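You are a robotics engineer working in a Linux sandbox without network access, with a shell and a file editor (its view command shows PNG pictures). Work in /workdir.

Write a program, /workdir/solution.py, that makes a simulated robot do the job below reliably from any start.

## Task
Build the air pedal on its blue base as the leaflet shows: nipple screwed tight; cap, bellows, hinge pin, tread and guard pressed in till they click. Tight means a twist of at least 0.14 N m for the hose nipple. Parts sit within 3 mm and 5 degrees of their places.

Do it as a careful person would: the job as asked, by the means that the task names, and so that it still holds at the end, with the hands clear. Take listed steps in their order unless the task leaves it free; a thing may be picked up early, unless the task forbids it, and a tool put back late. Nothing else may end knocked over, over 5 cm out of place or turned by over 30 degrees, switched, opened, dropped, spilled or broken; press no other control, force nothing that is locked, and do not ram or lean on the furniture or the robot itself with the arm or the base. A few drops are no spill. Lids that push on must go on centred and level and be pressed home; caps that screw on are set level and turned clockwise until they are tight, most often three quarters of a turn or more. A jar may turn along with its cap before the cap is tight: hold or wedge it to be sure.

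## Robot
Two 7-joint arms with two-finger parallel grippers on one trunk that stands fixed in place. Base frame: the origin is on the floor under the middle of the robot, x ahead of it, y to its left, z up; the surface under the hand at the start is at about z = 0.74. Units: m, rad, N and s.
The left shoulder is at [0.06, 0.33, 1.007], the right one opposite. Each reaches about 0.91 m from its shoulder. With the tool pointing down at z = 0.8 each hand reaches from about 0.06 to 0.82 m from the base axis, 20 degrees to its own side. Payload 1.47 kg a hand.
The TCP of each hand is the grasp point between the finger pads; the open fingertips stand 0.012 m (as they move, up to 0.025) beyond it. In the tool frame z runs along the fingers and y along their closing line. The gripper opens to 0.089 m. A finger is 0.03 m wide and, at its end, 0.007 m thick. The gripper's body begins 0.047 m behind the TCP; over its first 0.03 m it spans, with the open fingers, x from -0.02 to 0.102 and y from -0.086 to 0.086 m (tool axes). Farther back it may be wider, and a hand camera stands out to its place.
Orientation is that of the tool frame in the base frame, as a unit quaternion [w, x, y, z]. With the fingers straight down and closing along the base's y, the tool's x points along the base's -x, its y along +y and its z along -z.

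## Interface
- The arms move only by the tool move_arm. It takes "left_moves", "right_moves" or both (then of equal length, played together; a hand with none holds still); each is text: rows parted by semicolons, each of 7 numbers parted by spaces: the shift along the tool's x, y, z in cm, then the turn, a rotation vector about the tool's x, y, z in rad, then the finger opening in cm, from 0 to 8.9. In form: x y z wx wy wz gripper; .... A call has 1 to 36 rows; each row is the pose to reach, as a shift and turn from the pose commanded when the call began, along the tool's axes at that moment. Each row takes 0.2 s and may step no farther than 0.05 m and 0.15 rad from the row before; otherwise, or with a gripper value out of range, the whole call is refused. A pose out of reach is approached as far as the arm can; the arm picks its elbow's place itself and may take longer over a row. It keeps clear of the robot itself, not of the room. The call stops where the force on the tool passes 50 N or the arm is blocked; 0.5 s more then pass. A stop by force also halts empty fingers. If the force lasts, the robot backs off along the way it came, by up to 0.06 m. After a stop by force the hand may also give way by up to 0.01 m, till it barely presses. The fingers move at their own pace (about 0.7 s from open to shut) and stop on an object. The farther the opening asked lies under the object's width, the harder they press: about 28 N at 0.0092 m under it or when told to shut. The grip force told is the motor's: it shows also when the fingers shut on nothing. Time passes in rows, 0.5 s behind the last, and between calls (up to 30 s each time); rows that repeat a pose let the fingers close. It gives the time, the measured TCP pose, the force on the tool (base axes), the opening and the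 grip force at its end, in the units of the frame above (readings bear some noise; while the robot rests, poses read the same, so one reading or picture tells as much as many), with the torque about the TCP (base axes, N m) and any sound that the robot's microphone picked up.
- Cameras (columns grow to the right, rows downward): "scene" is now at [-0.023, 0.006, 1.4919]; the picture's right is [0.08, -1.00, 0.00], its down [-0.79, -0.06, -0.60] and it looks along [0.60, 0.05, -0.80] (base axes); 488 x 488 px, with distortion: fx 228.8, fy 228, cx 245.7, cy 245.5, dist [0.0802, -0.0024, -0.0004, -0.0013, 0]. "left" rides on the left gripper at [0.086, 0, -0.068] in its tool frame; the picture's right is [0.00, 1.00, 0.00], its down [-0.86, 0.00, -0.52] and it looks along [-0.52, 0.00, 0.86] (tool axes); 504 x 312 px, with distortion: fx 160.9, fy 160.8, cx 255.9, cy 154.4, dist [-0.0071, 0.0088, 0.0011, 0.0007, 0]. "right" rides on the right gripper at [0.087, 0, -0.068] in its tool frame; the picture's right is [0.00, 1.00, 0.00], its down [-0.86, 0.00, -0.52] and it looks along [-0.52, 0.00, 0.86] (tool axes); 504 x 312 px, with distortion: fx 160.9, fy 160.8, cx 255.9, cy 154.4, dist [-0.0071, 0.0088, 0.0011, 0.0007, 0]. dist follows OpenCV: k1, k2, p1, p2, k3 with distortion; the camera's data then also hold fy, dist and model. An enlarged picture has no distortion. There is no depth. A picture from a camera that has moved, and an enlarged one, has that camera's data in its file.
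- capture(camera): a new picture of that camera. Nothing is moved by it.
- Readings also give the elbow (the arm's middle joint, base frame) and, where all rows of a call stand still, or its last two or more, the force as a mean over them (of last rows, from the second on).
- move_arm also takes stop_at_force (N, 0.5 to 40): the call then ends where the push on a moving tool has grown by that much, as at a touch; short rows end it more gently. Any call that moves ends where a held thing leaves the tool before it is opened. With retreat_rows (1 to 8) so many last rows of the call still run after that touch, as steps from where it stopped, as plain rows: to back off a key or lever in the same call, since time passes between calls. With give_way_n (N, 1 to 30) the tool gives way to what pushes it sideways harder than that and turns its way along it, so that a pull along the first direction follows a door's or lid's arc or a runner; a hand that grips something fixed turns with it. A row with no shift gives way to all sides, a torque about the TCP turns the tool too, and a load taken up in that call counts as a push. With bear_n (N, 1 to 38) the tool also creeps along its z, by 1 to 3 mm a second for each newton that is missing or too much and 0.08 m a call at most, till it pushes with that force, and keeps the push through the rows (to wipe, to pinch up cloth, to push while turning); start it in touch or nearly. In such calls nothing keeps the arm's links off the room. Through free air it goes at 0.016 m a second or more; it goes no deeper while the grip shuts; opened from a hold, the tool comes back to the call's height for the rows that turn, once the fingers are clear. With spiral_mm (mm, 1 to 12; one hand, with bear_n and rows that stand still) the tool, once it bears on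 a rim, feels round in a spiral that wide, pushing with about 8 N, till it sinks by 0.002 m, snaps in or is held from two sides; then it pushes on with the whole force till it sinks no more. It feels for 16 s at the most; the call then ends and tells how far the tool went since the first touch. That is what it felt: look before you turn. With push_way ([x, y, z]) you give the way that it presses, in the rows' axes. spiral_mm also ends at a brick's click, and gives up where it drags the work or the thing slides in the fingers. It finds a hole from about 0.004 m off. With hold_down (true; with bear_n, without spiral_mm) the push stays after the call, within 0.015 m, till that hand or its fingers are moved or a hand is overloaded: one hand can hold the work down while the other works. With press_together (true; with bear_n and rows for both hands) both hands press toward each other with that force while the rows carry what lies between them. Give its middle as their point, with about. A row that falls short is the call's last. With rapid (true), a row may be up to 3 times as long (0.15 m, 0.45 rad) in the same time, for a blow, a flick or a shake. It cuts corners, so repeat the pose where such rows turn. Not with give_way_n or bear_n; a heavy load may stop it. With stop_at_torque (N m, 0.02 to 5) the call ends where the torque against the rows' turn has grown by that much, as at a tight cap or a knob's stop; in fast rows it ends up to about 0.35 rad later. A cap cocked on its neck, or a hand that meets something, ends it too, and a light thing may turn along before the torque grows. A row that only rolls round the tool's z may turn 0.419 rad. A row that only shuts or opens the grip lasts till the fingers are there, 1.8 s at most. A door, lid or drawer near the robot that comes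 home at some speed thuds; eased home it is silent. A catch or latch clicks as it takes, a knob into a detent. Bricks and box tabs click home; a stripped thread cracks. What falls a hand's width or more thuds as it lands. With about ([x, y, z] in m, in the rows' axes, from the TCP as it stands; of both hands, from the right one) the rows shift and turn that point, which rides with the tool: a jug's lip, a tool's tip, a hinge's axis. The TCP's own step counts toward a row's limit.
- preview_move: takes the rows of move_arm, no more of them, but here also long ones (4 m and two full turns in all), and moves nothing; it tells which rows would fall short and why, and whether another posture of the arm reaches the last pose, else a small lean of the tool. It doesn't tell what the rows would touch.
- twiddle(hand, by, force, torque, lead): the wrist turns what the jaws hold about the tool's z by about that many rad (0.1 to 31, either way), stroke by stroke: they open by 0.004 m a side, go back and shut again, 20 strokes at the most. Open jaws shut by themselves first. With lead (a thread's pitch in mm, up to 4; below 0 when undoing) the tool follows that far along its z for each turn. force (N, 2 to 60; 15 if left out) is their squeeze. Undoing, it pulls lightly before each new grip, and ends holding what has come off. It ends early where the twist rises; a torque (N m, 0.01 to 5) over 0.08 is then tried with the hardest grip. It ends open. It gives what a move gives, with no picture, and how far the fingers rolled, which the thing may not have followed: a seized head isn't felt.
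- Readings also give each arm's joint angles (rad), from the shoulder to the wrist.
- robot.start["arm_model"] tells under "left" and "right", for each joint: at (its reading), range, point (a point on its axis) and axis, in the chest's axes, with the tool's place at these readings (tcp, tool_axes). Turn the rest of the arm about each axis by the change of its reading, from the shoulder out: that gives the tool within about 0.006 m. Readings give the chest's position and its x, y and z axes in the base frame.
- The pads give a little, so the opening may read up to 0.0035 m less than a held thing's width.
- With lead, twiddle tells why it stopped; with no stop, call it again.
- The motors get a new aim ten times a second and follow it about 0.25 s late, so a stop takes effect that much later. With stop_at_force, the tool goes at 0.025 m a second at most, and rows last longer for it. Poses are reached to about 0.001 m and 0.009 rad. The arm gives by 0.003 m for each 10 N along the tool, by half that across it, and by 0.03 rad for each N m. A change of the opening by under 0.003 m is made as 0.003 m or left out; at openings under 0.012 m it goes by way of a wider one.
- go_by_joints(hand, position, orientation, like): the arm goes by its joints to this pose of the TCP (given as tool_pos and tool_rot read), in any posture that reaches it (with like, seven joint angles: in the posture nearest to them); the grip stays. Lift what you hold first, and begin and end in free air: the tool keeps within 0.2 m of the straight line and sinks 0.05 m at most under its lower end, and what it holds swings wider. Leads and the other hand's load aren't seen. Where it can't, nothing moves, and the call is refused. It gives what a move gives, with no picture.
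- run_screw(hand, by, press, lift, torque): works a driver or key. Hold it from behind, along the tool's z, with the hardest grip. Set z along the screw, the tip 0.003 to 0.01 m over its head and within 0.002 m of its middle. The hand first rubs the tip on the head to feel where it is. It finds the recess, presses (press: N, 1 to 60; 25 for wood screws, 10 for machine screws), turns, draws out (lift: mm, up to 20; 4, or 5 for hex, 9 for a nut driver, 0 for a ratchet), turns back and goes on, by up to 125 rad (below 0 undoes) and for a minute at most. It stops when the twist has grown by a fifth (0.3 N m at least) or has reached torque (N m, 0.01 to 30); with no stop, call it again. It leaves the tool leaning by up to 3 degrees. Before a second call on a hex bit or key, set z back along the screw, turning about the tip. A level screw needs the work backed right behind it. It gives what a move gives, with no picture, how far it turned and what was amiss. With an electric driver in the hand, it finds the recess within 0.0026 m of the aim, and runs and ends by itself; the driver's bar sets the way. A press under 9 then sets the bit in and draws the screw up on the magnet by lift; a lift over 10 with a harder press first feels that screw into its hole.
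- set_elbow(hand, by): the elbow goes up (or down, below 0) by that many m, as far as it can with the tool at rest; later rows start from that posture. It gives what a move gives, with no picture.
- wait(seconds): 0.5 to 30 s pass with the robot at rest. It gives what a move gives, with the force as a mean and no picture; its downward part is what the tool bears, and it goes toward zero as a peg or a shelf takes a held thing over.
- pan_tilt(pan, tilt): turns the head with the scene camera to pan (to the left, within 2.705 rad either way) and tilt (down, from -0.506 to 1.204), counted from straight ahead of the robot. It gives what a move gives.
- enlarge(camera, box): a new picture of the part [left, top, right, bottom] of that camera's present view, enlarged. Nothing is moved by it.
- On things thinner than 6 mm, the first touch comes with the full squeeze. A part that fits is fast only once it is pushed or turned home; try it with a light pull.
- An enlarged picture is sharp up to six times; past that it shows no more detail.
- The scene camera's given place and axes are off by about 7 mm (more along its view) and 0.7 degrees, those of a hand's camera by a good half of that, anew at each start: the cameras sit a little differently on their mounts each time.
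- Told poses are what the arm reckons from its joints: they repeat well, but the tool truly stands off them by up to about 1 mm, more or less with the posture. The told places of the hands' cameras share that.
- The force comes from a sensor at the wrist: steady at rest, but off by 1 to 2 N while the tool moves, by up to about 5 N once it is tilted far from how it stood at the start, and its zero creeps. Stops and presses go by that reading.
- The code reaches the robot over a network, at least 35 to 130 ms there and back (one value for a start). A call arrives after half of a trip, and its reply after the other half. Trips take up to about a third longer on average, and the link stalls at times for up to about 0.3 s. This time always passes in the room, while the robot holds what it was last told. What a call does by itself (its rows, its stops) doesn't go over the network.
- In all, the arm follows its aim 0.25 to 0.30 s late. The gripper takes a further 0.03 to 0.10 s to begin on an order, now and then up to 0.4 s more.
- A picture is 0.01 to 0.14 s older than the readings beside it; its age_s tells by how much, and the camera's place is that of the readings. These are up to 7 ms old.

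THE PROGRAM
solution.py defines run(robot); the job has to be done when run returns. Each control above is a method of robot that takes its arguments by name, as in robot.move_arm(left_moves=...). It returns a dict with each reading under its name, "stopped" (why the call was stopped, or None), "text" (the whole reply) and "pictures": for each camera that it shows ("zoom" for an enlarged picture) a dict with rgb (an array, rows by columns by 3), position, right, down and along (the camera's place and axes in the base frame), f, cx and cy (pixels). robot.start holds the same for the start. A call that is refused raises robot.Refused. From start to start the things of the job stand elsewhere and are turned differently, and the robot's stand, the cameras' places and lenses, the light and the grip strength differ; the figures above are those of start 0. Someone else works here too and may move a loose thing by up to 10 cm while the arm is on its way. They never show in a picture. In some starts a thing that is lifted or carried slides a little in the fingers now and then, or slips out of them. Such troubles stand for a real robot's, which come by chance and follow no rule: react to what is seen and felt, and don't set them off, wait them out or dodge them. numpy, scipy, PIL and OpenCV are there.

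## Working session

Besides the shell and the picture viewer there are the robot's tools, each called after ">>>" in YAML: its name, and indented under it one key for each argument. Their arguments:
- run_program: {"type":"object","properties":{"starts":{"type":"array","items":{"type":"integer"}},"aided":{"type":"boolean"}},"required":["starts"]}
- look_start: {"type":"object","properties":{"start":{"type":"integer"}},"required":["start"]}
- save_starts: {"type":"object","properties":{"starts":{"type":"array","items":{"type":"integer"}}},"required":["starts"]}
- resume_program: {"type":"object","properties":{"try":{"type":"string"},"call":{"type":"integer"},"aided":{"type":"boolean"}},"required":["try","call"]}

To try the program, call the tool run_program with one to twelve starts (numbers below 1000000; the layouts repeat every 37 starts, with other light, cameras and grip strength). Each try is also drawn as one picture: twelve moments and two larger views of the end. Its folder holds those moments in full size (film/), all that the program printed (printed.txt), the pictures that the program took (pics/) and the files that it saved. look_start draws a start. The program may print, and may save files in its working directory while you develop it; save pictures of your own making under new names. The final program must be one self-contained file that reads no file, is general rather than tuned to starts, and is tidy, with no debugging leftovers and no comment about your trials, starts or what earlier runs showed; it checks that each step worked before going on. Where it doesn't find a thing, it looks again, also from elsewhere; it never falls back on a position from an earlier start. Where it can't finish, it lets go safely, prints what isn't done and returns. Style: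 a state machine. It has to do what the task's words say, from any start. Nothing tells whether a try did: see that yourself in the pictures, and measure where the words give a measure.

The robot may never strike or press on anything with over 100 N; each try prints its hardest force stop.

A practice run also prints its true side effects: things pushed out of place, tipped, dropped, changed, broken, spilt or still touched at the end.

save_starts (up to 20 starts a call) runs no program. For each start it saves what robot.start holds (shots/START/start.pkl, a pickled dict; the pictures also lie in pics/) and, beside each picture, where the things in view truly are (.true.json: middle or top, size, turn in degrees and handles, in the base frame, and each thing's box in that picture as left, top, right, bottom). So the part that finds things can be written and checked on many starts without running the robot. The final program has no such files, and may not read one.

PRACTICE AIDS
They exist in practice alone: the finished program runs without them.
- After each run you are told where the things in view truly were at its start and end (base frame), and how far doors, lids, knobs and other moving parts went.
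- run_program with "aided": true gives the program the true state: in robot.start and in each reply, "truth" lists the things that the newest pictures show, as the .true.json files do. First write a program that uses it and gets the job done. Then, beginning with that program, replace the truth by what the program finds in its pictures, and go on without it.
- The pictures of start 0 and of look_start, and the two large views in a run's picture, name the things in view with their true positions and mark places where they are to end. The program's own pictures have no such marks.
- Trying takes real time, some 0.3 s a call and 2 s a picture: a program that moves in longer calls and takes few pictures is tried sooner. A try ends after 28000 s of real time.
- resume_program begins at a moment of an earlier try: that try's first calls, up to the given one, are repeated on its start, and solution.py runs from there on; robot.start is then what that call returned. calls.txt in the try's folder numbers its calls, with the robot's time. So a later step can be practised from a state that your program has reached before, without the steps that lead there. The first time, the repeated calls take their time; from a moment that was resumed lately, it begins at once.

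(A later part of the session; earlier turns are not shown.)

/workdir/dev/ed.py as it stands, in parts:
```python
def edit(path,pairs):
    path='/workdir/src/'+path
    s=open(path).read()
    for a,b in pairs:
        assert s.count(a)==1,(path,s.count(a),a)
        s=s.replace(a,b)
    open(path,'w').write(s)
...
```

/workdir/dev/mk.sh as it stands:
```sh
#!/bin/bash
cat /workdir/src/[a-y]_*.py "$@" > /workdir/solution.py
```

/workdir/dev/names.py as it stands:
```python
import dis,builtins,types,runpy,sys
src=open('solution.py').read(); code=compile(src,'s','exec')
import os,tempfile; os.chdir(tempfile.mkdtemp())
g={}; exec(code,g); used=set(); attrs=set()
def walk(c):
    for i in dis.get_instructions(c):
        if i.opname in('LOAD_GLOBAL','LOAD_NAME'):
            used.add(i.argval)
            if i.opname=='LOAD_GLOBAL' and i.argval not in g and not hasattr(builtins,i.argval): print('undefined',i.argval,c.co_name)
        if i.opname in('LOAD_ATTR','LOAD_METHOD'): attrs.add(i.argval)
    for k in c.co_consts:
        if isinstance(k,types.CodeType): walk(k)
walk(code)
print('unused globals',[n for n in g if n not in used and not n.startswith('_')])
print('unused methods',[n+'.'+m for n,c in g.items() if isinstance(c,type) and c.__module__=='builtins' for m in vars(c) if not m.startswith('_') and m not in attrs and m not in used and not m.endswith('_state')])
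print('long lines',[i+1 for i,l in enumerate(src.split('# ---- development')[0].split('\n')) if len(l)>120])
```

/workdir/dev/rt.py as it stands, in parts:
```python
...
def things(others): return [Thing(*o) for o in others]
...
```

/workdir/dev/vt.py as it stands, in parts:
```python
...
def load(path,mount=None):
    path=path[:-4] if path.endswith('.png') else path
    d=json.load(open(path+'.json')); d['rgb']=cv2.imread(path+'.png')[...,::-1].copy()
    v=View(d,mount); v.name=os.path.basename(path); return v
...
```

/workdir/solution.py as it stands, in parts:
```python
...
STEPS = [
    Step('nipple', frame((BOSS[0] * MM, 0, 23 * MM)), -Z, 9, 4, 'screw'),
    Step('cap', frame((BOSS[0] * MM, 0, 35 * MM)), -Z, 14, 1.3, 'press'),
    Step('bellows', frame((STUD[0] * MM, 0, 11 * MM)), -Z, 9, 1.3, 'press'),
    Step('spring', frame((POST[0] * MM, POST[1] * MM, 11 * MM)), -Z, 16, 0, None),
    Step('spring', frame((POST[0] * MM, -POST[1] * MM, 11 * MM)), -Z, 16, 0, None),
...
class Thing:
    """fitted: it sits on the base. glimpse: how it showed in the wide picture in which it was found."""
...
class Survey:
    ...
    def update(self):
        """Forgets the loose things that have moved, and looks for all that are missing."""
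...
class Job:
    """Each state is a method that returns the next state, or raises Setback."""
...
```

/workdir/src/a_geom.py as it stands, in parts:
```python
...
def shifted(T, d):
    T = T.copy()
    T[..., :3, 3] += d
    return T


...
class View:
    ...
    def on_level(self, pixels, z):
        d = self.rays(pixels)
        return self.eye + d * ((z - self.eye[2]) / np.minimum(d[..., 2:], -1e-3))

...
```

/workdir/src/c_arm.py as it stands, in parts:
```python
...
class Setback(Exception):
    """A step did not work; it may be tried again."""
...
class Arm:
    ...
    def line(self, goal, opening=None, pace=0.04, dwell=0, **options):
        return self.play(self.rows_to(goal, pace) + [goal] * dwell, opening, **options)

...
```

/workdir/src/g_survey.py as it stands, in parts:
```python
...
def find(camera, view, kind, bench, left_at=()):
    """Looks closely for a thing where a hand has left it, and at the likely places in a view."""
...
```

```bash
cd /workdir && awk 'length>120{print FILENAME": "FNR": "$0}' src/*.py; cat src/e_camera.py src/f_sight.py
```

```text
src/a_geom.py: 338:         near = np.max([np.roll(edges, k, 1) * np.exp(-0.5 * (k / blur) ** 2) for k in steps[np.abs(steps) < 2.5 * blur]], 0)
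src/f_sight.py: 108:         places = self.view.on_level((np.indices(self.paint.shape)[::-1].transpose(1, 2, 0) + 0.5) / self.scale - 0.5, level)
src/g_survey.py: 261:                 thing = find(self.camera, view, kind, bench, [t.pose for t in loose if t.kind == kind and not t.glimpse])
src/h_job.py: 128:         if not (arm.line(shifted(pose, 0.006 * way), pace=0.005, stop_at_force=6) and arm.line(pose, pace=0.003, dwell=1)):


# ----------------------------------------------------------------------------
# The cameras
# ----------------------------------------------------------------------------

class Camera:
    """The scene camera, or the one that rides on an arm. mount is its error, once that is known."""

    def __init__(self, robot, name, data, arm=None):
        self.robot, self.name, self.arm = robot, name, arm
        self.mount = np.zeros(6)
        self.whole = View(data)
        self.seat = inv(arm.pose) @ self.whole.told if arm else None

    def look(self, points, margin=0.012):
        """An enlarged picture that shows the points and a margin (m) round them."""
        whole = self.whole
        if self.arm:
            whole.told = self.arm.pose @ self.seat
        whole.remount(self.mount)
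        size = np.array([whole.width, whole.height])
        pixels = whole.project(points)
        pad = margin * whole.f / max(np.median(whole.depth(points)), 0.05)
        low, high = np.clip(pixels.min(0) - pad, 0, size), np.clip(pixels.max(0) + pad, 0, size)
        half = size / 2 * np.clip(((high - low) / size).max(), 1 / 6, 1)
        centre = np.clip((low + high) / 2, half, size - half)
        box = np.round(np.r_[centre - half, centre + half]).astype(int).tolist()
        view = View(self.robot.enlarge(camera=self.name, box=box)['pictures']['zoom'], self.mount)
        view.hand = (view.told @ inv(self.seat), self.arm.opening) if self.arm else None
        return view


# ----------------------------------------------------------------------------
# Finding things in pictures
# ----------------------------------------------------------------------------

# Each paint against the table's wood: log of red/green, of blue/green and of brightness; then their spreads.
PAINTS = {
    'wood': ((0, 0, -0.1), (0.08, 0.15, 0.35)),
    'brown': ((0.16, 0.1, -0.55), (0.08, 0.15, 0.35)),
    'blue': ((-0.62, 0.92, -0.7), (0.25, 0.22, 0.7)),
    'red': ((1.0, 0.3, -0.6), (0.35, 0.25, 0.6)),
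    'green': ((-1.0, -0.1, -0.8), (0.4, 0.3, 0.7)),
    'yellow': ((0.08, -1.05, -0.3), (0.13, 0.4, 0.6)),
    'pale': ((-0.23, 0.46, 0.15), (0.1, 0.15, 0.45)),
    'black': ((-0.2, 0.42, -1.4), (0.13, 0.2, 0.45)),
}
PAINT_OF = {'base': 'blue', 'nipple': 'yellow', 'cap': 'red', 'bellows': 'black', 'spring': 'green', 'pin': 'red',
            'treadle': 'pale', 'tread': 'black', 'guard': 'yellow', 'board': 'brown', 'rest': 'brown',
            'leaflet': 'pale'}


@functools.lru_cache(8)
def paint_maps(view):
    """For each paint, how likely each pixel is to show it."""
    r, g, b = np.log(view.smooth + 4).transpose(2, 0, 1)
    tint = np.stack([r - g, b - g, np.log(view.smooth.mean(2) + 4)], -1)
    woody = (np.abs(tint[..., 0] - 0.16) < 0.2) & (np.abs(tint[..., 1] + 0.42) < 0.27)
    woody &= view.smooth[..., 0] < 252
    woody &= tint[..., 2] >= np.median(tint[woody][:, 2] if woody.any() else 0)
    tint -= np.median(tint[woody], 0) if woody.mean() > 0.01 else (0.2, -0.42, 5.0)
    odds = {}
    for name, (mean, spread) in PAINTS.items():
        miss = np.sum(((tint - np.float32(mean)) / np.float32(spread)) ** 2, -1)
        odds[name] = (1 + miss / 6) ** -5
    total = sum(odds.values())
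    return {name: chance / total for name, chance in odds.items()}


@functools.lru_cache(4)
def unribbed(view):
    """A view in which black things show no pattern."""
    plain = copy.copy(view)
    plain.smooth = view.smooth * np.maximum(0, 1 - 1.5 * paint_maps(view)['black'][..., None])
    return plain


def cap_signs(view, pose):
    """What speaks for a cap's being this way round: a dark hole in one end, a groove near the other."""
    eye = carry(inv(pose), view.eye)
    side = np.degrees(heading(eye))

    def tone(points):
        return view.sample(view.smooth, view.project(carry(pose, points * MM))[None])[0].sum(1) + 1
    wall = np.array([tone(np.insert(arc((0, 0), 7.4, side - 40, side + 40, 15), 2, z, axis=1)).mean()
                     for z in np.arange(12.6, 15.9, 0.2)])
    groove = np.max(1 - wall[4:-4] / np.minimum(wall[:-8], wall[8:]))
    hole = 1 - np.percentile(tone(np.vstack([ring(r, 0) for r in (1, 2.5, 4)])), 15) / np.median(tone(ring(6.3, 0)))
    return groove + 0.5 * (hole - 0.28) * (unit(eye)[2] < -0.15)


def silhouette(view, solids, pose, size=None, scale=1.0, corner=(0, 0)):
    """The pixels that solids cover, in a picture that is shrunk by scale and begins at corner."""
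    mask = np.zeros(size or (view.height, view.width), np.uint8)
    for solid in solids:
        pixels = (view.project(carry(pose, solid.corners)) + 0.5) * scale - 0.5 - corner
        cv2.fillConvexPoly(mask, cv2.convexHull(np.int32(np.clip(pixels, -9e3, 9e3) * 16)), 1, shift=4)
    return mask


def painted(kind):
    return SHAPES[kind].solids[:1] if kind == 'pin' else SHAPES[kind].solids


def covers_in(view, others):
    """What may hide a thing in a view: the other things, and the hand that carries the camera."""
    covers = [(t.shape, t.pose) for t in others]
    return covers + [(hand_shape(round(view.hand[1], 3)), view.hand[0])] if view.hand else covers


def paint_of(view, kind, known=()):
    """Where a view shows the paint of a kind, other than on things that are known."""
    paint = paint_maps(view)[PAINT_OF[kind]].copy()
    alike = [t for t in known if t.kind == 'leaflet' or PAINT_OF[t.kind] == PAINT_OF[kind]]
    for shape, pose in covers_in(view, alike):
        paint[cv2.dilate(silhouette(view, shape.solids, pose), np.ones((3, 3))) > 0] = 0
    return paint


class Search:
    """A view made ready for sliding the outline of one kind of thing across it."""

    def __init__(self, view, kind, place, known=()):
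        self.view, self.kind, self.shape = view, kind, SHAPES[kind]
        self.pixel = view.depth(place) / view.f
        self.scale = min(1.0, 26 * self.pixel / self.shape.radius)
        shrunk = functools.partial(cv2.resize, dsize=None, fx=self.scale, fy=self.scale, interpolation=cv2.INTER_AREA)
        tone = shrunk(np.log((unribbed(view) if kind == 'tread' else view).smooth + 30))
        gx, gy = (cv2.Sobel(tone, cv2.CV_32F, dx, 1 - dx) / 8 for dx in (1, 0))
        xx, xy, yy = (np.sum(a * b, 2) for a, b in ((gx, gx), (gx, gy), (gy, gy)))
        lines = cv2.GaussianBlur(np.dstack([xx - yy, 2 * xy]) / (xx + yy + 0.003)[..., None], (0, 0), 0.7)
        self.paint = shrunk(paint_of(view, kind, known))
        self.field = np.dstack([lines, self.paint])

    def spots(self, level, allowed):
        """The allowed places on a level at which most of the paint gathers."""
        size = self.shape.radius * self.scale / self.pixel
        places = self.view.on_level((np.indices(self.paint.shape)[::-1].transpose(1, 2, 0) + 0.5) / self.scale - 0.5, level)
        gathered = cv2.GaussianBlur(self.paint * allowed(places), (0, 0), 0.55 * size)
        peaks = (gathered == cv2.dilate(gathered, np.ones((int(size) | 1,) * 2))) & (gathered > 0.06)
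        return places[peaks][np.argsort(-gathered[peaks])]

    def slide(self, pose, reach):
        """The best score of a pose when it is slid up to reach along the table, and where."""
        view, steps = self.view, int(reach * self.scale / self.pixel) + 1
        outline = Outline(view, self.shape, pose, covers_in(view, ()), 1 / self.scale)
        if len(outline.pixels) < 12:
            return -1.0, pose
        pixels = np.round((outline.pixels + 0.5) * self.scale - 0.5).astype(int)
        corner = pixels.min(0) - 4
        size = tuple(pixels.max(0)[::-1] + 5 - corner[::-1])
        template = np.zeros(size + (3,), np.float32)
        nx, ny = outline.normals.T
        np.add.at(template, tuple((pixels - corner).T[::-1]), np.c_[nx * nx - ny * ny, 2 * nx * ny, 0 * nx] / len(nx))
        inner = silhouette(view, painted(self.kind), pose, size, self.scale, corner)
        rim = cv2.dilate(inner, np.ones((7, 7))) - inner
        template[..., 2] = 0.7 * (inner / max(1, inner.sum()) - rim / max(1, rim.sum()))
        start = np.float32([[1, 0, steps - corner[0]], [0, 1, steps - corner[1]]])
        window = cv2.warpAffine(self.field, start, (size[1] + 2 * steps, size[0] + 2 * steps), flags=cv2.INTER_NEAREST)
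        _, score, _, best = cv2.minMaxLoc(cv2.matchTemplate(window, template, cv2.TM_CCORR))
        middle = carry(pose, self.shape.middle)
        target = view.on_level(view.project(middle) + (np.array(best) - steps) / self.scale, middle[2])
        return score, shifted(pose, target - middle)


def moved(pose, x, centre, axes):
    """A pose turned about a centre and shifted; x holds the shift and the turn in the given axes."""
    return shifted(turned(pose, axes @ x[3:6], centre), axes @ x[:3])


def misses(view, outline, pose):
    return np.sum((view.project(carry(pose, outline.points)) - outline.found) * outline.normals, 1)


Fit = collections.namedtuple('Fit', 'score pose')


def refine(views, kind, pose, spread, others=(), reach=0.004, axes=np.eye(3), pivot=None):
    """Moves a pose, by about spread, till its edges meet those in the views. The score tells how many do."""
    shape, x = SHAPES[kind], np.zeros(6)
    centre = carry(pose, shape.middle)
    pivot = centre if pivot is None else pivot
    near = [t for t in others if np.linalg.norm(t.middle - centre) < t.shape.radius + shape.radius + 0.06]
    pixel = min(view.depth(centre) / view.f for view in views)
    views = [unribbed(view) for view in views] if kind == 'tread' else views

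    def residuals(x):
        return np.concatenate([misses(v, o, moved(pose, x, pivot, axes)) for v, o in zip(views, outlines)])
    for share in (1, 0.25, 0.18, 0.12, 0.08):
        spacing = np.clip(shape.radius / pixel / 20, 1.5, 4)
        outlines = [Outline(view, shape, moved(pose, x, pivot, axes), covers_in(view, near), spacing) for view in views]
        if sum(len(outline.points) for outline in outlines) < 15:
            return Fit(0.0, pose)
        span = max(2.0, share * reach / pixel)
        if share == 1:
            edges = []
            for view, outline in zip(views, outlines):
                slope, peak = outline.slopes(view, int(span) + 2)
                edges.append(strength(slope[:, 1:-1]) * peak)
                outline.found = outline.pixels
            some = slice(None, None, len(np.vstack(edges)) // 300 + 1)
            x = anneal(np.vstack(edges)[some], derivative(residuals, x)[1][some], spread)
        else:
            for view, outline in zip(views, outlines):
                outline.search(view, span)
            weight = np.concatenate([outline.weight for outline in outlines])
            x = solve(residuals, x, weight / 4, max(1.0, 0.4 * span), spread)
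    close = max(1.0, 0.0003 / pixel)
    return Fit(np.mean(weight / (1 + (residuals(x) / close) ** 2)), moved(pose, x, pivot, axes))


def calibrate(views, base, loose, sure=False):
    """The error of a camera's mount, and the base's true pose, from views of the base."""
    shape, x = SHAPES['base'], np.zeros(12)
    firm = 1e-6 if sure else 1
    spread = np.r_[np.multiply(loose, (0.007, 0.007, 0.014, 0.012, 0.012, 0.012)),
                   0.02 * firm, 0.02 * firm, 1e-6, 1e-6, 1e-6, 0.05 * firm]
    guesses = []
    for view in views:
        view.remount(np.zeros(6))
        start = Search(view, 'base', base[:3, 3]).slide(base, 0.045)[1]
        guesses.append(refine([view], 'base', start, (0.01, 0.01, 0.01, 0.01, 0.01, 0.04), reach=0.009).pose)
    for reach in (2, 7, 5, 3, 2, 2):
        outlines = [Outline(view, shape, guess, covers_in(view, ()), 3) for view, guess in zip(views, guesses)]
        for view, outline in zip(views, outlines):
            outline.search(view, reach)

        def residuals(x):
            for view in views:
                view.remount(x[:6])
            pose = moved(base, x[6:], base[:3, 3], np.eye(3))
            return np.concatenate([misses(view, outline, pose) for view, outline in zip(views, outlines)])
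        weight = np.concatenate([outline.weight for outline in outlines])
        for scale in (30, 4, 1):
            x = solve(residuals, x, weight / 4 * scale ** 2, scale, spread)
        score = np.mean(weight / (1 + residuals(x) ** 2))
        guesses = [moved(base, x[6:], base[:3, 3], np.eye(3))] * len(views)
    return x[:6], Fit(score, guesses[0])
```

```bash
cd /workdir && python3 - <<'E'
import sys; sys.path.insert(0,'dev')
from ed import *
edit('a_geom.py',[("""        near = np.max([np.roll(edges, k, 1) * np.exp(-0.5 * (k / blur) ** 2) for k in steps[np.abs(steps) < 2.5 * blur]], 0)
""","""        shifts = steps[np.abs(steps) < 2.5 * blur]
        near = np.max([np.roll(edges, k, 1) * np.exp(-0.5 * (k / blur) ** 2) for k in shifts], 0)
""")])
edit('f_sight.py',[("""        places = self.view.on_level((np.indices(self.paint.shape)[::-1].transpose(1, 2, 0) + 0.5) / self.scale - 0.5, level)
""","""        pixels = np.indices(self.paint.shape)[::-1].transpose(1, 2, 0)
        places = self.view.on_level((pixels + 0.5) / self.scale - 0.5, level)
""")])
edit('g_survey.py',[("""                thing = find(self.camera, view, kind, bench, [t.pose for t in loose if t.kind == kind and not t.glimpse])
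""","""                left_at = [t.pose for t in loose if t.kind == kind and not t.glimpse]
                thing = find(self.camera, view, kind, bench, left_at)
""")])
edit('h_job.py',[("""        if not (arm.line(shifted(pose, 0.006 * way), pace=0.005, stop_at_force=6) and arm.line(pose, pace=0.003, dwell=1)):
            raise Setback('something is in the way behind the lug')
        return arm
""","""        if not arm.line(shifted(pose, 0.006 * way), pace=0.005, stop_at_force=6):
            raise Setback('something is in the way behind the lug')
        arm.line(pose, pace=0.003, dwell=1)
        return arm
""")])
E
bash dev/mk.sh dev/z_debug.py; python3 dev/names.py
```

```text
unused globals ['run']
unused methods []
long lines []
```

>>> run_program:
  starts: [28]
  aided: true

```text
start 28: the program ran to its end; ended at 744 s after 580 calls; force stops 0; side effects: none; picture: runs/041_start28/film.png
truly, at the start (base frame, m): return spring middle [0.401, -0.23, 0.755], turned 44.0 degrees; return spring middle [0.729, -0.1, 0.755], turned 161.0 degrees; pedal treadle middle [0.726, 0.405, 0.753], turned 111.0 degrees; hose nipple middle [0.563, -0.253, 0.752], turned 103.0 degrees; dust cap middle [0.504, -0.136, 0.747], turned -65.0 degrees; air bellows middle [0.449, -0.091, 0.755], turned -110.0 degrees; hinge pin middle [0.612, -0.106, 0.757], turned -81.0 degrees; ribbed tread middle [0.412, 0.066, 0.746], turned 7.0 degrees; toe guard middle [0.503, 0.447, 0.765], turned -28.0 degrees; tread rest middle [0.54, 0.335, 0.748], turned -90.0 degrees; pedal parts board middle [0.642, -0.118, 0.75], turned -91.0 degrees; shaft cap middle [0.532, 0.564, 0.756], turned -90.0 degrees; motor armature middle [0.66, 0.58, 0.854],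 turned -90.0 degrees; green motor wire middle [0.576, -0.409, 0.748]; pedal base middle [0.594, 0.1, 0.763], turned -90.0 degrees; belt pulley middle [0.403, 0.605, 0.749], turned -90.0 degrees
truly, at the end (base frame, m): return spring middle [0.609, 0.089, 0.766], turned 113.0 degrees; pedal treadle middle [0.572, 0.104, 0.772], turned -91.0 degrees; hose nipple middle [0.674, 0.101, 0.772], turned 152.0 degrees; dust cap middle [0.674, 0.101, 0.785], turned -115.0 degrees; air bellows middle [0.566, 0.103, 0.766], turned 71.0 degrees; hinge pin middle [0.52, 0.097, 0.772], turned -3.0 degrees; ribbed tread middle [0.578, 0.103, 0.787], turned -91.0 degrees; toe guard middle [0.621, 0.102, 0.799], turned 89.0 degrees; belt pulley middle [0.403, 0.605, 0.749], turned -90.0 degrees; green spade terminal middle [0.509, -0.486, 0.743], turned -180.0 degrees; carbon brush middle [0.47, 0.641, 0.756], turned -95.0 degrees; shaft cap middle [0.532, 0.564, 0.756], turned -90.0 degrees; black spade terminal middle [0.549, -0.486, 0.743], turned -180.0 degrees; shaft collar middle [0.532, 0.618, 0.756], turned -90.0 degrees; cooling fan middle [0.405, 0.7, 0.746], turned -90.0 degrees; bearing board middle [0.5, 0.645, 0.75], turned -90.0 degrees
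fitted: the nipple
fitted: the cap
fitted: the bellows
fitted: the spring
fitted: the spring
TAKE: the treadle has slipped out
fitted: the treadle
fitted: the pin
fitted: the tread
fitted: the guard
The air pedal is built.
```

```bash
cd /workdir && ls dev; grep -l -i resume dev/* 2>/dev/null; grep -n "CONFIRM step 3" -A8 runs/040_start28/log.txt | cut -c1-120; grep -n -E "^(3[1-3][0-9]) " runs/040_start28/calls.txt | head -30
```

```text
c1.py
e1.py
e2.py
e3.py
e4.py
e5.py
e6.py
ed.py
hv.py
ld.py
lg.sh
lib0.py
look.py
mk.sh
mont.py
mounts.pkl
names.py
open.py
ov.py
pf2.py
pfit.py
planall.py
pm.py
rt.py
show.sh
st.py
stress.py
sv.py
truthpose.py
vt.py
x0.py
x1.py
x2.py
x3.py
x4.py
x5.py
x6.py
x7.py
x8.py
x9.py
z_debug.py
472:CONFIRM step 3 spring  [calls 253 views 67 real 601s] r tilt 13 yaw -135 cam^
473-    ~ true spring [574.0 -94.0 748.0] yaw -161.0 tilt 90 mine [608.7 112.4 767.1]
474-    ~ true spring [607.0 113.0 766.0] yaw 160.0 tilt 0 mine [608.7 112.4 767.1]
475-    ~ true base [594.0 100.0 763.0] yaw -90.0 tilt 0 
476-   base v67 right [0.88] at [595.1 98.9 739.7] 0.2 moved [0.0 0.1 0.0][0.1 0.0 -0.0]
477-   refine v67 sits spring 0.92 [-0.0 0.1 1.4][-0.2 -0.1 0.0]
478-SURVEY step 4 spring  [calls 253 views 68 real 603s] l tilt 0 yaw 89 camv
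479-      t: 420.0 r J p[330.0 -470.1 980.0] F[-0.5 0.1 -0.5] M[0.00 -0.10 0.00] o35.1/0  
480-   base v68 scene [0.78] at [595.0 99.1 740.0] 0.1 moved [-0.1 0.3 0.3][-0.1 -0.1 -0.1]
310:310 406.0 s move_arm
311:311 406.8 s move_arm
312:312 407.5 s move_arm
313:313 408.3 s move_arm
314:314 409.1 s move_arm
315:315 409.8 s move_arm
316:316 410.6 s move_arm
317:317 411.4 s move_arm
318:318 412.2 s move_arm
319:319 412.9 s move_arm
320:320 413.9 s move_arm
321:321 414.8 s move_arm
322:322 416.8 s move_arm
323:323 416.8 s enlarge
324:324 420.0 s go_by_joints
325:325 420.1 s enlarge
326:326 420.2 s enlarge
327:327 423.7 s go_by_joints
328:328 425.9 s move_arm
329:329 425.9 s enlarge
330:330 433.5 s move_arm
331:331 435.6 s go_by_joints
332:332 437.9 s go_by_joints
333:333 438.8 s move_arm
334:334 442.4 s move_arm
335:335 445.7 s move_arm
336:336 446.5 s move_arm
337:337 448.3 s move_arm
338:338 450.7 s go_by_joints
339:339 453.1 s go_by_joints
```

```bash
cd /workdir && cat dev/mk.sh; cat > dev/z_resume.tmpl <<'E'

_run0 = run
def run(robot):
    st = _pickle.load(open('/workdir/runs/@RUN@/start.pkl', 'rb')) if _os.path.exists('/workdir/runs/@RUN@/start.pkl') else _pickle.loads(@BLOB@)
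    now = robot.wait(seconds=0.5)
    st.update({k: v for k, v in now.items() if k != 'pictures'})
    st['pictures'] = {c: robot.capture(camera=c)['pictures'][c] for c in ('left', 'right', 'scene')}
    robot.start = st
    o = Job.orient_state
    def orient(self):
        s = o(self)
        for step in STEPS[:@DONE@]:
            t = Thing(step.kind, self.bench.base.pose @ step.seat); t.fitted = True; self.bench.things.append(t)
        self.done = @DONE@
        return s
    Job.orient_state = orient
    @EXTRA@
    _run0(robot)
E
cat > dev/mkres.py <<'E'
# mkres.py RUN DONE [EXTRA]: dev build that goes on from a moment of RUN with DONE steps done
import sys,os,pickle
run,done=sys.argv[1:3]; extra=sys.argv[3] if len(sys.argv)>3 else 'pass'
st=pickle.load(open(f'/workdir/runs/{run}/start.pkl','rb')); st.pop('truth',None)
s=open('/workdir/dev/z_resume.tmpl').read().replace('@RUN@',run).replace('@DONE@',done).replace('@EXTRA@',extra).replace('@BLOB@',repr(pickle.dumps(st)))
os.system('bash /workdir/dev/mk.sh dev/z_debug.py'); open('/workdir/solution.py','a').write(s)
E
python3 dev/mkres.py 040_start28 4 "del STEPS[5:]"; tail -c 600 solution.py
```

```text
#!/bin/bash
cat /workdir/src/[a-y]_*.py "$@" > /workdir/solution.py
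xbf\x1a6\xe2\xeb\x1cC-G\xbf\xf0\x00\x00\x00\x00\x00\x00eeuuu.')
    now = robot.wait(seconds=0.5)
    st.update({k: v for k, v in now.items() if k != 'pictures'})
    st['pictures'] = {c: robot.capture(camera=c)['pictures'][c] for c in ('left', 'right', 'scene')}
    robot.start = st
    o = Job.orient_state
    def orient(self):
        s = o(self)
        for step in STEPS[:4]:
            t = Thing(step.kind, self.bench.base.pose @ step.seat); t.fitted = True; self.bench.things.append(t)
        self.done = 4
        return s
    Job.orient_state = orient
    del STEPS[5:]
    _run0(robot)
```

>>> resume_program:
  try: "040_start28"
  call: 324
  aided: true

```text
start 28: the program ran to its end; ended at 592 s after 121 calls; force stops 0; side effects: none; picture: runs/042_start28/film.png
truly, at the start (base frame, m): return spring middle [0.401, -0.23, 0.755], turned 44.0 degrees; return spring middle [0.729, -0.1, 0.755], turned 161.0 degrees; pedal treadle middle [0.726, 0.405, 0.753], turned 111.0 degrees; hose nipple middle [0.563, -0.253, 0.752], turned 103.0 degrees; dust cap middle [0.504, -0.136, 0.747], turned -65.0 degrees; air bellows middle [0.449, -0.091, 0.755], turned -110.0 degrees; hinge pin middle [0.612, -0.106, 0.757], turned -81.0 degrees; ribbed tread middle [0.412, 0.066, 0.746], turned 7.0 degrees; toe guard middle [0.503, 0.447, 0.765], turned -28.0 degrees; tread rest middle [0.54, 0.335, 0.748], turned -90.0 degrees; pedal parts board middle [0.642, -0.118, 0.75], turned -91.0 degrees; shaft cap middle [0.532, 0.564, 0.756], turned -90.0 degrees; motor armature middle [0.66, 0.58, 0.854], turned -90.0 degrees; green motor wire middle [0.576, -0.409, 0.748]; pedal base middle [0.594, 0.1, 0.763], turned -90.0 degrees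; belt pulley middle [0.403, 0.605, 0.749], turned -90.0 degrees
truly, at the end (base frame, m): return spring middle [0.608, 0.087, 0.766], turned -81.0 degrees; return spring middle [0.607, 0.113, 0.766], turned 160.0 degrees; pedal treadle middle [0.726, 0.405, 0.753], turned 111.0 degrees; hose nipple middle [0.673, 0.1, 0.772], turned 157.0 degrees; dust cap middle [0.673, 0.1, 0.785], turned -135.0 degrees; air bellows middle [0.565, 0.1, 0.766], turned 73.0 degrees; hinge pin middle [0.612, -0.106, 0.757], turned -77.0 degrees; ribbed tread middle [0.412, 0.066, 0.746], turned 7.0 degrees; toe guard middle [0.503, 0.447, 0.765], turned -28.0 degrees; belt pulley middle [0.403, 0.605, 0.749], turned -90.0 degrees; green spade terminal middle [0.509, -0.486, 0.743], turned -180.0 degrees; carbon brush middle [0.47, 0.641, 0.756], turned -95.0 degrees; shaft cap middle [0.532, 0.564, 0.756], turned -90.0 degrees; black spade terminal middle [0.549, -0.486, 0.743], turned -180.0 degrees; shaft collar middle [0.532, 0.618, 0.756], turned -90.0 degrees; cooling fan middle [0.405, 0.7, 0.746], turned -90.0 degrees
PUT_DOWN: the spring has slipped out
fitted: the spring
The air pedal is built.
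```

```bash
cd /workdir && sed -n '/^SURVEY/,$p' runs/042_start28/log.txt | grep -v "true base" | cut -c1-150 | head -120
```

```text
SURVEY step 4 spring  [calls 16 views 11 real 657s] l tilt 0 yaw 89 camv
   base v11 scene [0.79] at [595.3 99.0 739.9] -0.0 moved [-1.1 -0.2 -0.1][0.0 -0.0 0.0]
   seek v13 scene board 0.78 at [643.2 -120.1 750.5] moved [-0.9 -0.1 -0.0][-0.0 0.1 -1.5]
   seek v14 scene rest 0.91 at [541.0 334.8 748.1] moved [2.8 1.2 0.1][0.1 -0.0 -0.0]
   seek v15 scene guard 1.00 at [503.6 446.8 765.4] moved [0.1 0.9 0.4][0.0 -0.1 2.3]
   seek v16 scene treadle 0.93 at [726.4 404.4 753.0] moved [-0.8 -0.2 -0.1][0.1 -0.2 5.7]
   seek v17 scene tread 1.09 at [411.1 65.0 747.6] moved [0.7 0.6 2.4][-0.2 5.2 6.7]
   seek v18 scene pin 0.91 at [614.0 -108.9 757.0] moved [-6.1 3.3 9.0][-0.0 -0.0 -1.4]
   seek v19 scene spring 0.95 at [576.3 -96.7 748.3] moved [-0.5 -0.3 0.0][-0.0 -0.0 3.7]
TAKE step 4 spring  [calls 16 views 20 real 698s] l tilt 0 yaw 89 camv
   plan spring left cost 2.29 w 30 tilt 64 yaw -161 cam^ stopover [487.4 -222.8 748.3]
      t: 486.1 l r1 p[329.8 469.9 980.1] F[-0.5 -0.1 -0.1] M[0.02 -0.07 0.01] o47.6/0  
      t: 489.6 l J p[475.5 242.9 947.5] F[-0.8 1.3 -2.4] M[0.08 -0.15 -0.10] o47.6/0  
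      t: 492.7 l J p[507.0 -120.1 794.8] F[-0.1 2.9 -2.8] M[0.02 -0.43 -0.42] o47.6/0  
      t: 493.6 l r2 p[507.0 -120.0 795.1] F[-0.1 3.0 -2.7] M[-0.01 -0.43 -0.42] o47.6/0  
    ~ true spring [574.0 -94.0 748.0] yaw -161.0 tilt 90 mine [576.3 -96.7 748.3]
    ~ true spring [607.0 113.0 766.0] yaw 160.0 tilt 0 mine [576.3 -96.7 748.3]
   seek v20 left spring 0.82 at [575.2 -94.4 748.8] moved [-1.1 2.3 0.6][-0.0 -0.0 0.7]
      t: 497.7 l r6 p[536.0 -108.1 780.8] F[-0.5 3.0 -2.5] M[0.00 -0.44 -0.45] o47.6/0  
    ~ true spring [574.0 -94.0 748.0] yaw -161.0 tilt 90 mine [575.2 -94.4 748.8]
    ~ true spring [607.0 113.0 766.0] yaw 160.0 tilt 0 mine [575.2 -94.4 748.8]
   refine v21 take_state spring 0.63 [-0.4 -0.0 0.4][-0.0 -0.0 0.3]
   refine v21 take_state spring 0.65 [-0.4 -0.0 0.5][0.0 0.0 0.2]
      t: 498.6 l r1 p[539.7 -106.8 779.6] F[-0.3 2.7 -2.5] M[0.01 -0.41 -0.40] o47.6/0  
      t: 501.2 l r10 p[561.7 -99.3 768.5] F[-0.6 3.0 -2.2] M[-0.01 -0.42 -0.44] o47.6/0  
      t: 502.4 l r1 p[561.7 -99.1 768.4] F[-0.3 2.6 -2.7] M[0.03 -0.45 -0.40] o29.6/20  
      t: 503.9 l r5 p[561.9 -98.9 818.4] F[-0.4 3.1 -2.9] M[0.01 -0.46 -0.45] o29.6/19  
PUT_DOWN step 4 spring  [calls 25 views 22 real 735s] l tilt 64 yaw -160 cam^
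      t: 506.0 l J p[483.1 -208.0 822.2] F[-0.4 0.9 -0.7] M[-0.08 -0.10 -0.05] o29.6/0  
      t: 506.5 l r2 p[483.2 -208.4 822.2] F[-0.6 0.8 -0.5] M[-0.07 -0.11 -0.05] o22.9/0 STOP stopped in row 1 (left hand): the held thing left the too
!! SETBACK the spring has slipped out
RECOVER step 4 spring  [calls 27 views 22 real 740s] l tilt 19 yaw -150 cam^
      t: 507.3 l r1 p[483.2 -208.2 822.1] F[-0.6 0.7 -0.6] M[-0.05 -0.12 -0.05] o22.9/0  
      t: 508.0 r r1 p[330.1 -470.0 980.3] F[-0.1 -0.5 -0.6] M[0.10 -0.03 0.01] o88.4/0  
SURVEY step 4 spring  [calls 29 views 22 real 742s] l tilt 19 yaw -150 cam^
      t: 510.8 l J p[487.2 181.7 991.4] F[-0.7 0.4 -0.6] M[-0.04 -0.08 -0.01] o22.9/0  
      t: 513.8 l J p[330.1 469.8 980.0] F[0.0 -0.2 0.2] M[0.04 0.01 0.00] o22.9/0  
   base v22 scene [0.78] at [595.2 99.1 740.0] -0.0 moved [-0.1 0.0 0.1][-0.0 0.0 -0.0]
   seek v24 scene board 0.83 at [643.1 -120.2 750.6] moved [3.8 2.9 0.1][-0.0 0.1 -1.4]
   seek v25 scene spring 1.01 at [470.2 -254.8 748.2] moved [0.9 -0.4 -0.1][0.0 0.0 -5.4]
TAKE step 4 spring  [calls 31 views 26 real 759s] l tilt 0 yaw 90 camv
   plan spring left cost 1.75 w 17 tilt 51 yaw 114 cam^ stopover [420.0 210.0 740.0]
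      t: 519.1 l r1 p[330.1 469.8 979.8] F[-0.2 -0.2 0.1] M[0.03 -0.02 0.00] o34.8/0  
      t: 521.5 l J p[486.8 188.7 933.2] F[-0.4 0.8 -0.4] M[-0.06 -0.09 -0.06] o34.8/0  
      t: 523.4 l J p[441.1 -191.2 809.6] F[0.7 -0.3 2.1] M[0.22 0.13 -0.08] o34.8/0  
      t: 524.3 l r2 p[440.7 -191.1 808.7] F[0.7 0.2 1.8] M[0.16 0.12 -0.10] o34.8/0  
    ~ true spring [469.0 -252.0 749.0] yaw 24.0 tilt 90 mine [470.2 -254.8 748.2]
    ~ true spring [607.0 113.0 766.0] yaw 160.0 tilt 0 mine [470.2 -254.8 748.2]
   seek v26 left spring 0.97 at [469.3 -252.1 748.3] moved [-0.9 2.7 0.1][0.0 0.0 -0.1]
      t: 527.3 l r6 p[451.7 -213.5 787.8] F[0.6 -0.2 1.7] M[0.17 0.10 -0.07] o34.8/0  
    ~ true spring [469.0 -252.0 749.0] yaw 24.0 tilt 90 mine [469.3 -252.1 748.3]
    ~ true spring [607.0 113.0 766.0] yaw 160.0 tilt 0 mine [469.3 -252.1 748.3]
   refine v27 take_state spring 0.58 [0.0 0.3 0.5][-0.1 -0.0 -0.1]
   refine v27 take_state spring 0.60 [0.2 -0.2 -0.4][0.0 0.0 -0.1]
      t: 528.4 l r1 p[452.8 -216.4 784.5] F[0.8 -0.1 1.9] M[0.18 0.13 -0.10] o34.8/0  
      t: 531.0 l r10 p[462.1 -234.9 768.8] F[0.7 -0.1 1.8] M[0.18 0.11 -0.07] o34.8/0  
      t: 532.1 l r1 p[462.1 -234.8 768.7] F[0.6 -0.1 1.7] M[0.17 0.11 -0.08] o16.9/21  
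      t: 533.7 l r5 p[461.7 -234.8 818.4] F[0.7 -0.1 1.6] M[0.19 0.12 -0.09] o16.9/21  
PUT_DOWN step 4 spring  [calls 40 views 28 real 783s] l tilt 52 yaw 114 cam^
      t: 536.1 l J p[505.5 10.0 840.7] F[0.1 -0.2 0.2] M[0.03 0.03 0.01] o16.9/21  
      t: 537.2 l J p[498.6 56.5 857.6] F[0.0 -0.1 -0.3] M[0.03 0.00 0.01] o16.9/21  
      t: 538.6 l J p[441.1 210.7 824.1] F[0.2 -0.5 0.2] M[0.02 -0.02 -0.06] o16.9/21  
      t: 539.5 l r2 p[440.6 210.7 823.9] F[0.3 -0.7 0.2] M[0.05 -0.02 -0.07] o16.9/21  
      t: 542.3 l r11 p[440.6 211.0 778.9] F[0.4 -0.8 0.5] M[0.06 -0.02 -0.07] o16.9/20  
      t: 543.1 l r1 p[440.8 210.8 776.8] F[0.3 -0.5 0.3] M[0.03 -0.02 -0.05] o16.9/21  
      t: 543.9 l r1 p[440.9 210.8 774.8] F[0.3 -0.7 0.3] M[0.06 -0.01 -0.07] o16.9/21  
      t: 544.6 l r1 p[441.0 211.0 773.7] F[-0.3 -0.3 2.9] M[0.03 0.01 -0.04] o16.9/20  
      t: 545.4 l r1 p[441.2 210.9 773.6] F[-1.5 0.2 8.6] M[0.04 0.13 -0.04] o16.9/21  
   push depth 20.0 limit 2 -> went 5.3 side [0.6 -0.1 0.0] force 8.1 clicks 0
      t: 546.2 l r1 p[441.2 210.9 773.7] F[0.0 -0.4 1.1] M[0.02 -0.02 -0.04] o16.9/20  
      t: 547.1 l r1 p[441.2 210.9 773.7] F[0.3 -0.4 0.5] M[0.02 -0.01 -0.04] o35.1/0  
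      t: 549.1 l r7 p[481.3 211.0 825.1] F[0.0 -0.5 0.5] M[0.03 -0.06 -0.06] o35.1/0  
TAKE step 4 spring  [calls 52 views 28 real 805s] l tilt 37 yaw 179 camv
   plan spring left cost 0.84 w 17 tilt 14 yaw 157 camv 
      t: 550.8 l r1 p[481.2 211.0 825.1] F[-0.1 -0.7 0.6] M[0.05 -0.08 -0.07] o35.1/0  
      t: 552.3 l J p[432.1 204.8 843.5] F[0.3 -0.2 -0.1] M[0.03 0.03 0.00] o35.1/0  
      t: 553.3 l r2 p[432.4 205.0 843.4] F[0.0 -0.6 0.1] M[0.08 0.01 -0.03] o35.1/0  
    ~ true spring [419.0 211.0 755.0] yaw 145.0 tilt 0 mine [420.0 210.0 754.8]
    ~ true spring [607.0 113.0 766.0] yaw 160.0 tilt 0 mine [420.0 210.0 754.8]
   seek v28 left spring 1.11 at [419.9 210.8 755.1] moved [-0.1 0.8 0.4][0.0 -0.0 0.0]
      t: 556.3 l r6 p[423.8 209.0 810.6] F[0.0 -0.5 0.0] M[0.08 0.01 -0.01] o35.1/0  
    ~ true spring [419.0 211.0 755.0] yaw 145.0 tilt 0 mine [419.9 210.8 755.1]
    ~ true spring [607.0 113.0 766.0] yaw 160.0 tilt 0 mine [419.9 210.8 755.1]
   refine v29 take_state spring 0.85 [-0.0 -0.2 0.0][0.1 0.1 0.0]
   refine v29 take_state spring 0.85 [-0.1 -0.1 -0.0][0.0 0.1 0.0]
      t: 557.3 l r1 p[423.7 208.8 805.4] F[-0.2 -0.3 0.0] M[0.04 -0.02 -0.01] o35.1/0  
      t: 559.9 l r10 p[417.5 212.0 782.2] F[-0.1 -0.3 -0.1] M[0.04 0.00 -0.01] o35.1/0  
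      t: 561.6 l r1 p[417.5 212.0 782.2] F[-0.2 -0.2 0.0] M[0.04 -0.02 0.00] o16.4/17  
      t: 563.2 l r5 p[417.3 211.7 832.1] F[-0.3 -0.1 -0.4] M[0.02 -0.03 -0.01] o16.4/17  
SEAT step 4 spring  [calls 60 views 30 real 826s] l tilt 14 yaw 157 camv
      t: 565.5 l J p[522.9 140.0 858.4] F[-0.4 -0.3 0.4] M[0.06 -0.05 0.01] o16.4/16  
      t: 567.4 l J p[609.9 83.6 843.9] F[-0.3 -0.4 0.6] M[0.09 -0.03 0.02] o16.4/17  
      t: 568.3 l r2 p[609.7 83.8 843.9] F[-0.2 -0.4 0.6] M[0.09 -0.02 0.01] o16.4/17  
    ~ true spring [609.0 86.0 817.0] yaw -81.0 tilt 0 mine [609.1 86.4 816.8]
    ~ true spring [607.0 113.0 766.0] yaw 160.0 tilt 0 mine [609.1 86.4 816.8]
   load v30 spring 0.69/0.73 in tool [-0.4 0.3 -0.0][-0.0 -0.1 0.0]
   base v30 left [0.79] at [594.3 100.1 739.9] 0.3 moved [-0.9 1.0 -0.1][0.0 0.1 0.3]
      t: 570.9 l r6 p[608.3 84.6 813.4] F[-0.2 -0.2 0.7] M[0.06 -0.02 0.02] o16.4/17  
    ~ true spring [607.0 87.0 786.0] yaw -81.0 tilt 0 mine [608.1 87.2 786.5]
    ~ true spring [607.0 113.0 766.0] yaw 160.0 tilt 0 mine [608.1 87.2 786.5]
   load v31 spring 0.72/0.72 in tool [0.2 -0.0 0.2][0.0 -0.0 -0.0]
   base v31 left [0.76] at [594.6 100.4 739.9] 0.4 moved [0.2 0.3 0.0][0.1 -0.0 0.0]
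      t: 572.2 l r2 p[609.4 84.6 813.4] F[-0.3 -0.3 0.7] M[0.07 -0.02 0.02] o16.4/18  
      t: 573.0 l r1 p[609.5 84.4 812.3] F[-0.4 -0.2 0.7] M[0.06 -0.03 0.03] o16.4/17  
      t: 573.8 l r1 p[609.2 84.5 809.9] F[0.0 -0.4 0.7] M[0.10 0.02 0.02] o16.4/17  
      t: 574.5 l r1 p[609.3 84.5 808.0] F[-0.1 -0.5 1.0] M[0.11 0.00 0.01] o16.4/17  
      t: 575.3 l r1 p[609.6 84.5 805.7] F[-0.2 -0.5 0.7] M[0.11 -0.02 0.01] o16.4/17  
      t: 576.1 l r1 p[609.5 84.4 803.7] F[-0.1 -0.2 0.6] M[0.06 0.03 0.01] o16.4/16  
      t: 576.9 l r1 p[609.6 84.4 802.5] F[0.2 -0.1 0.8] M[0.07 0.06 0.00] o16.4/16  
      t: 577.6 l r1 p[609.6 84.4 800.3] F[-0.2 -0.1 1.0] M[0.06 0.02 0.01] o16.4/16  
      t: 578.4 l r1 p[609.5 84.6 797.8] F[-0.2 -0.4 0.9] M[0.09 -0.01 0.02] o16.4/17  
      t: 579.2 l r1 p[609.7 84.3 795.8] F[-0.2 -0.5 0.9] M[0.12 0.01 0.01] o16.4/17  
      t: 580.0 l r1 p[609.4 84.3 793.7] F[-0.2 -0.3 0.9] M[0.08 -0.01 0.02] o16.4/17  
      t: 580.7 l r1 p[609.5 84.3 793.2] F[-1.2 0.0 2.6] M[0.11 -0.01 0.03] o16.4/17  
      t: 581.5 l r1 p[609.6 84.1 793.2] F[-2.7 0.6 6.2] M[0.12 0.04 0.02] o16.4/17  
   push depth 29.0 limit 4 -> went 20.2 side [0.2 -0.5 0.0] force 5.5 clicks 0
   short 0.4 off [0.6 -0.6 -0.0][0.1 -0.0 -0.0]
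      t: 582.3 l r1 p[609.6 84.2 793.3] F[-0.2 -0.4 1.2] M[0.08 -0.04 0.03] o16.4/17  
      t: 583.2 l r1 p[609.5 84.2 793.1] F[-0.2 -0.4 0.7] M[0.09 -0.02 0.01] o34.1/0  
      t: 585.2 l r7 p[603.9 98.6 856.4] F[-0.1 -0.4 0.6] M[0.08 0.00 0.01] o34.1/0  
```

```bash
cd /workdir && python3 dev/mkres.py 040_start28 4 "del STEPS[5:]; PINCHES['spring'].pop()"
```

```text
(no output)
```

>>> resume_program:
  try: "040_start28"
  call: 324
  aided: true

```text
start 28: the program ran to its end; ended at 650 s after 126 calls; force stops 0; side effects: none; picture: runs/043_start28/film.png
truly, at the start (base frame, m): return spring middle [0.401, -0.23, 0.755], turned 44.0 degrees; return spring middle [0.729, -0.1, 0.755], turned 161.0 degrees; pedal treadle middle [0.726, 0.405, 0.753], turned 111.0 degrees; hose nipple middle [0.563, -0.253, 0.752], turned 103.0 degrees; dust cap middle [0.504, -0.136, 0.747], turned -65.0 degrees; air bellows middle [0.449, -0.091, 0.755], turned -110.0 degrees; hinge pin middle [0.612, -0.106, 0.757], turned -81.0 degrees; ribbed tread middle [0.412, 0.066, 0.746], turned 7.0 degrees; toe guard middle [0.503, 0.447, 0.765], turned -28.0 degrees; tread rest middle [0.54, 0.335, 0.748], turned -90.0 degrees; pedal parts board middle [0.642, -0.118, 0.75], turned -91.0 degrees; shaft cap middle [0.532, 0.564, 0.756], turned -90.0 degrees; motor armature middle [0.66, 0.58, 0.854], turned -90.0 degrees; green motor wire middle [0.576, -0.409, 0.748]; pedal base middle [0.594, 0.1, 0.763], turned -90.0 degrees; belt pulley middle [0.403, 0.605, 0.749], turned -90.0 degrees
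truly, at the end (base frame, m): return spring middle [0.608, 0.087, 0.766], turned -99.0 degrees; return spring middle [0.607, 0.113, 0.766], turned 160.0 degrees; pedal treadle middle [0.726, 0.405, 0.753], turned 111.0 degrees; hose nipple middle [0.673, 0.1, 0.772], turned 157.0 degrees; dust cap middle [0.673, 0.1, 0.785], turned -135.0 degrees; air bellows middle [0.565, 0.1, 0.766], turned 73.0 degrees; hinge pin middle [0.612, -0.106, 0.757], turned -77.0 degrees; ribbed tread middle [0.412, 0.066, 0.746], turned 7.0 degrees; toe guard middle [0.503, 0.447, 0.765], turned -28.0 degrees; belt pulley middle [0.403, 0.605, 0.749], turned -90.0 degrees; green spade terminal middle [0.509, -0.486, 0.743], turned -180.0 degrees; carbon brush middle [0.47, 0.641, 0.756], turned -95.0 degrees; shaft cap middle [0.532, 0.564, 0.756], turned -90.0 degrees; black spade terminal middle [0.549, -0.486, 0.743], turned -180.0 degrees; shaft collar middle [0.532, 0.618, 0.756], turned -90.0 degrees; cooling fan middle [0.405, 0.7, 0.746], turned -90.0 degrees
fitted: the spring
The air pedal is built.
```

```bash
cd /workdir && sed -n '/^TAKE/,$p' runs/043_start28/log.txt | grep -v "true base" | cut -c1-150 | head -40
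```

```text
TAKE step 4 spring  [calls 16 views 20 real 110s] l tilt 0 yaw 90 camv
   plan spring left cost inf w 17 tilt 89 yaw -155 camv 
SHOVE step 4 spring  [calls 16 views 20 real 113s] l tilt 0 yaw 90 camv
      t: 486.9 r J p[591.0 -131.1 874.4] F[0.1 -0.1 -0.6] M[0.04 0.00 0.00] o88.4/0  
      t: 488.6 r r2 p[591.4 -130.4 874.1] F[-0.1 -0.2 -0.7] M[0.04 -0.02 0.00] o88.4/0  
    ~ true spring [574.0 -94.0 748.0] yaw -161.0 tilt 90 mine [576.0 -96.8 748.3]
    ~ true spring [607.0 113.0 766.0] yaw 160.0 tilt 0 mine [576.0 -96.8 748.3]
   seek v20 right spring 0.87 at [575.4 -95.4 748.3] moved [-0.6 1.5 0.0][0.0 0.0 0.6]
   plan spring left cost inf w 17 tilt 89 yaw -74 camv 
   shove left tilt 0 yaw 120 camv [-86.6 -50.0 0.0]True
      t: 510.9 l r1 p[330.0 469.8 980.1] F[-0.3 -0.3 0.0] M[0.05 -0.04 0.00] o0.0/23  
      t: 513.6 r J p[330.7 -469.6 980.2] F[-0.4 -0.3 -0.4] M[0.07 -0.08 -0.01] o88.4/0  
      t: 516.4 l J p[594.8 -84.2 825.2] F[-0.3 0.0 0.0] M[0.01 -0.04 0.00] o0.0/22  
      t: 517.4 l r2 p[595.1 -84.2 825.4] F[-0.3 -0.1 0.2] M[0.03 -0.04 0.01] o0.0/23  
      t: 520.8 l r14 p[595.3 -84.3 775.7] F[-0.4 -0.1 0.4] M[0.03 -0.04 0.00] o0.0/23  
      t: 522.7 l r27 p[581.1 -93.0 778.6] F[-0.6 -0.2 0.7] M[0.02 -0.07 0.00] o0.0/22 STOP stopped in row 7 (left hand): the force on the tool changed
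      t: 523.5 l r1 p[583.6 -91.6 778.6] F[-0.4 -0.4 0.0] M[0.07 -0.05 0.01] o0.0/23  
      t: 525.3 l r6 p[583.0 -91.7 828.6] F[-0.1 -0.2 0.1] M[0.03 -0.01 0.00] o0.0/23  
SURVEY step 4 spring  [calls 26 views 21 real 181s] l tilt 0 yaw 119 camv
      t: 528.0 l J p[329.0 470.0 979.8] F[-0.3 -0.3 0.3] M[0.04 -0.03 0.00] o0.0/22  
   base v21 scene [0.75] at [595.1 98.9 740.0] -0.0 moved [0.0 -0.0 0.0][0.0 0.0 -0.0]
   seek v23 scene spring 0.91 at [568.6 -100.8 748.2] moved [-6.8 -5.4 -0.0][-0.0 -0.0 1.8]
TAKE step 4 spring  [calls 27 views 24 real 191s] l tilt 0 yaw 90 camv
   plan spring left cost inf w 17 tilt 89 yaw -83 camv 
SHOVE step 4 spring  [calls 27 views 24 real 195s] l tilt 0 yaw 90 camv
      t: 536.9 r J p[584.4 -134.8 874.4] F[0.1 -0.5 -0.4] M[0.09 0.00 0.00] o88.4/0  
      t: 538.6 r r2 p[584.5 -134.5 874.4] F[0.3 -0.3 -0.7] M[0.06 0.03 -0.01] o88.4/0  
    ~ true spring [567.0 -99.0 748.0] yaw 20.0 tilt 90 mine [568.6 -100.8 748.2]
    ~ true spring [607.0 113.0 766.0] yaw 160.0 tilt 0 mine [568.6 -100.8 748.2]
   seek v24 right spring 0.90 at [568.0 -99.5 748.2] moved [-0.6 1.3 -0.0][0.0 0.0 -1.0]
   plan spring left cost inf w 17 tilt 89 yaw -75 camv 
   shove right tilt 0 yaw -59 camv [-86.6 -50.0 0.0]True
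      t: 560.2 r r1 p[584.5 -133.8 874.3] F[0.2 -0.2 -0.5] M[0.05 0.01 0.00] o0.0/20  
      t: 561.2 r J p[588.1 -88.9 826.3] F[-0.6 0.3 -0.9] M[-0.04 -0.11 0.00] o0.0/21  
      t: 562.2 r r2 p[587.6 -88.1 825.8] F[0.0 -0.2 -0.6] M[0.05 -0.01 0.00] o0.0/21  
      t: 565.6 r r14 p[587.9 -88.0 775.8] F[0.1 0.1 -0.7] M[0.00 -0.01 0.00] o0.0/21  
      t: 567.9 r r27 p[565.6 -100.7 779.7] F[0.0 -0.2 -0.2] M[0.04 -0.03 0.00] o0.0/21 STOP stopped in row 9 (right hand): the force on the tool chang
      t: 568.6 r r1 p[567.5 -99.9 779.4] F[-0.3 0.1 -0.8] M[-0.01 -0.06 0.00] o0.0/20  
      t: 570.4 r r6 p[567.9 -99.8 829.8] F[-0.1 0.0 -0.5] M[0.01 -0.03 -0.01] o0.0/21  
SURVEY step 4 spring  [calls 36 views 25 real 251s] r tilt 0 yaw -60 camv
```

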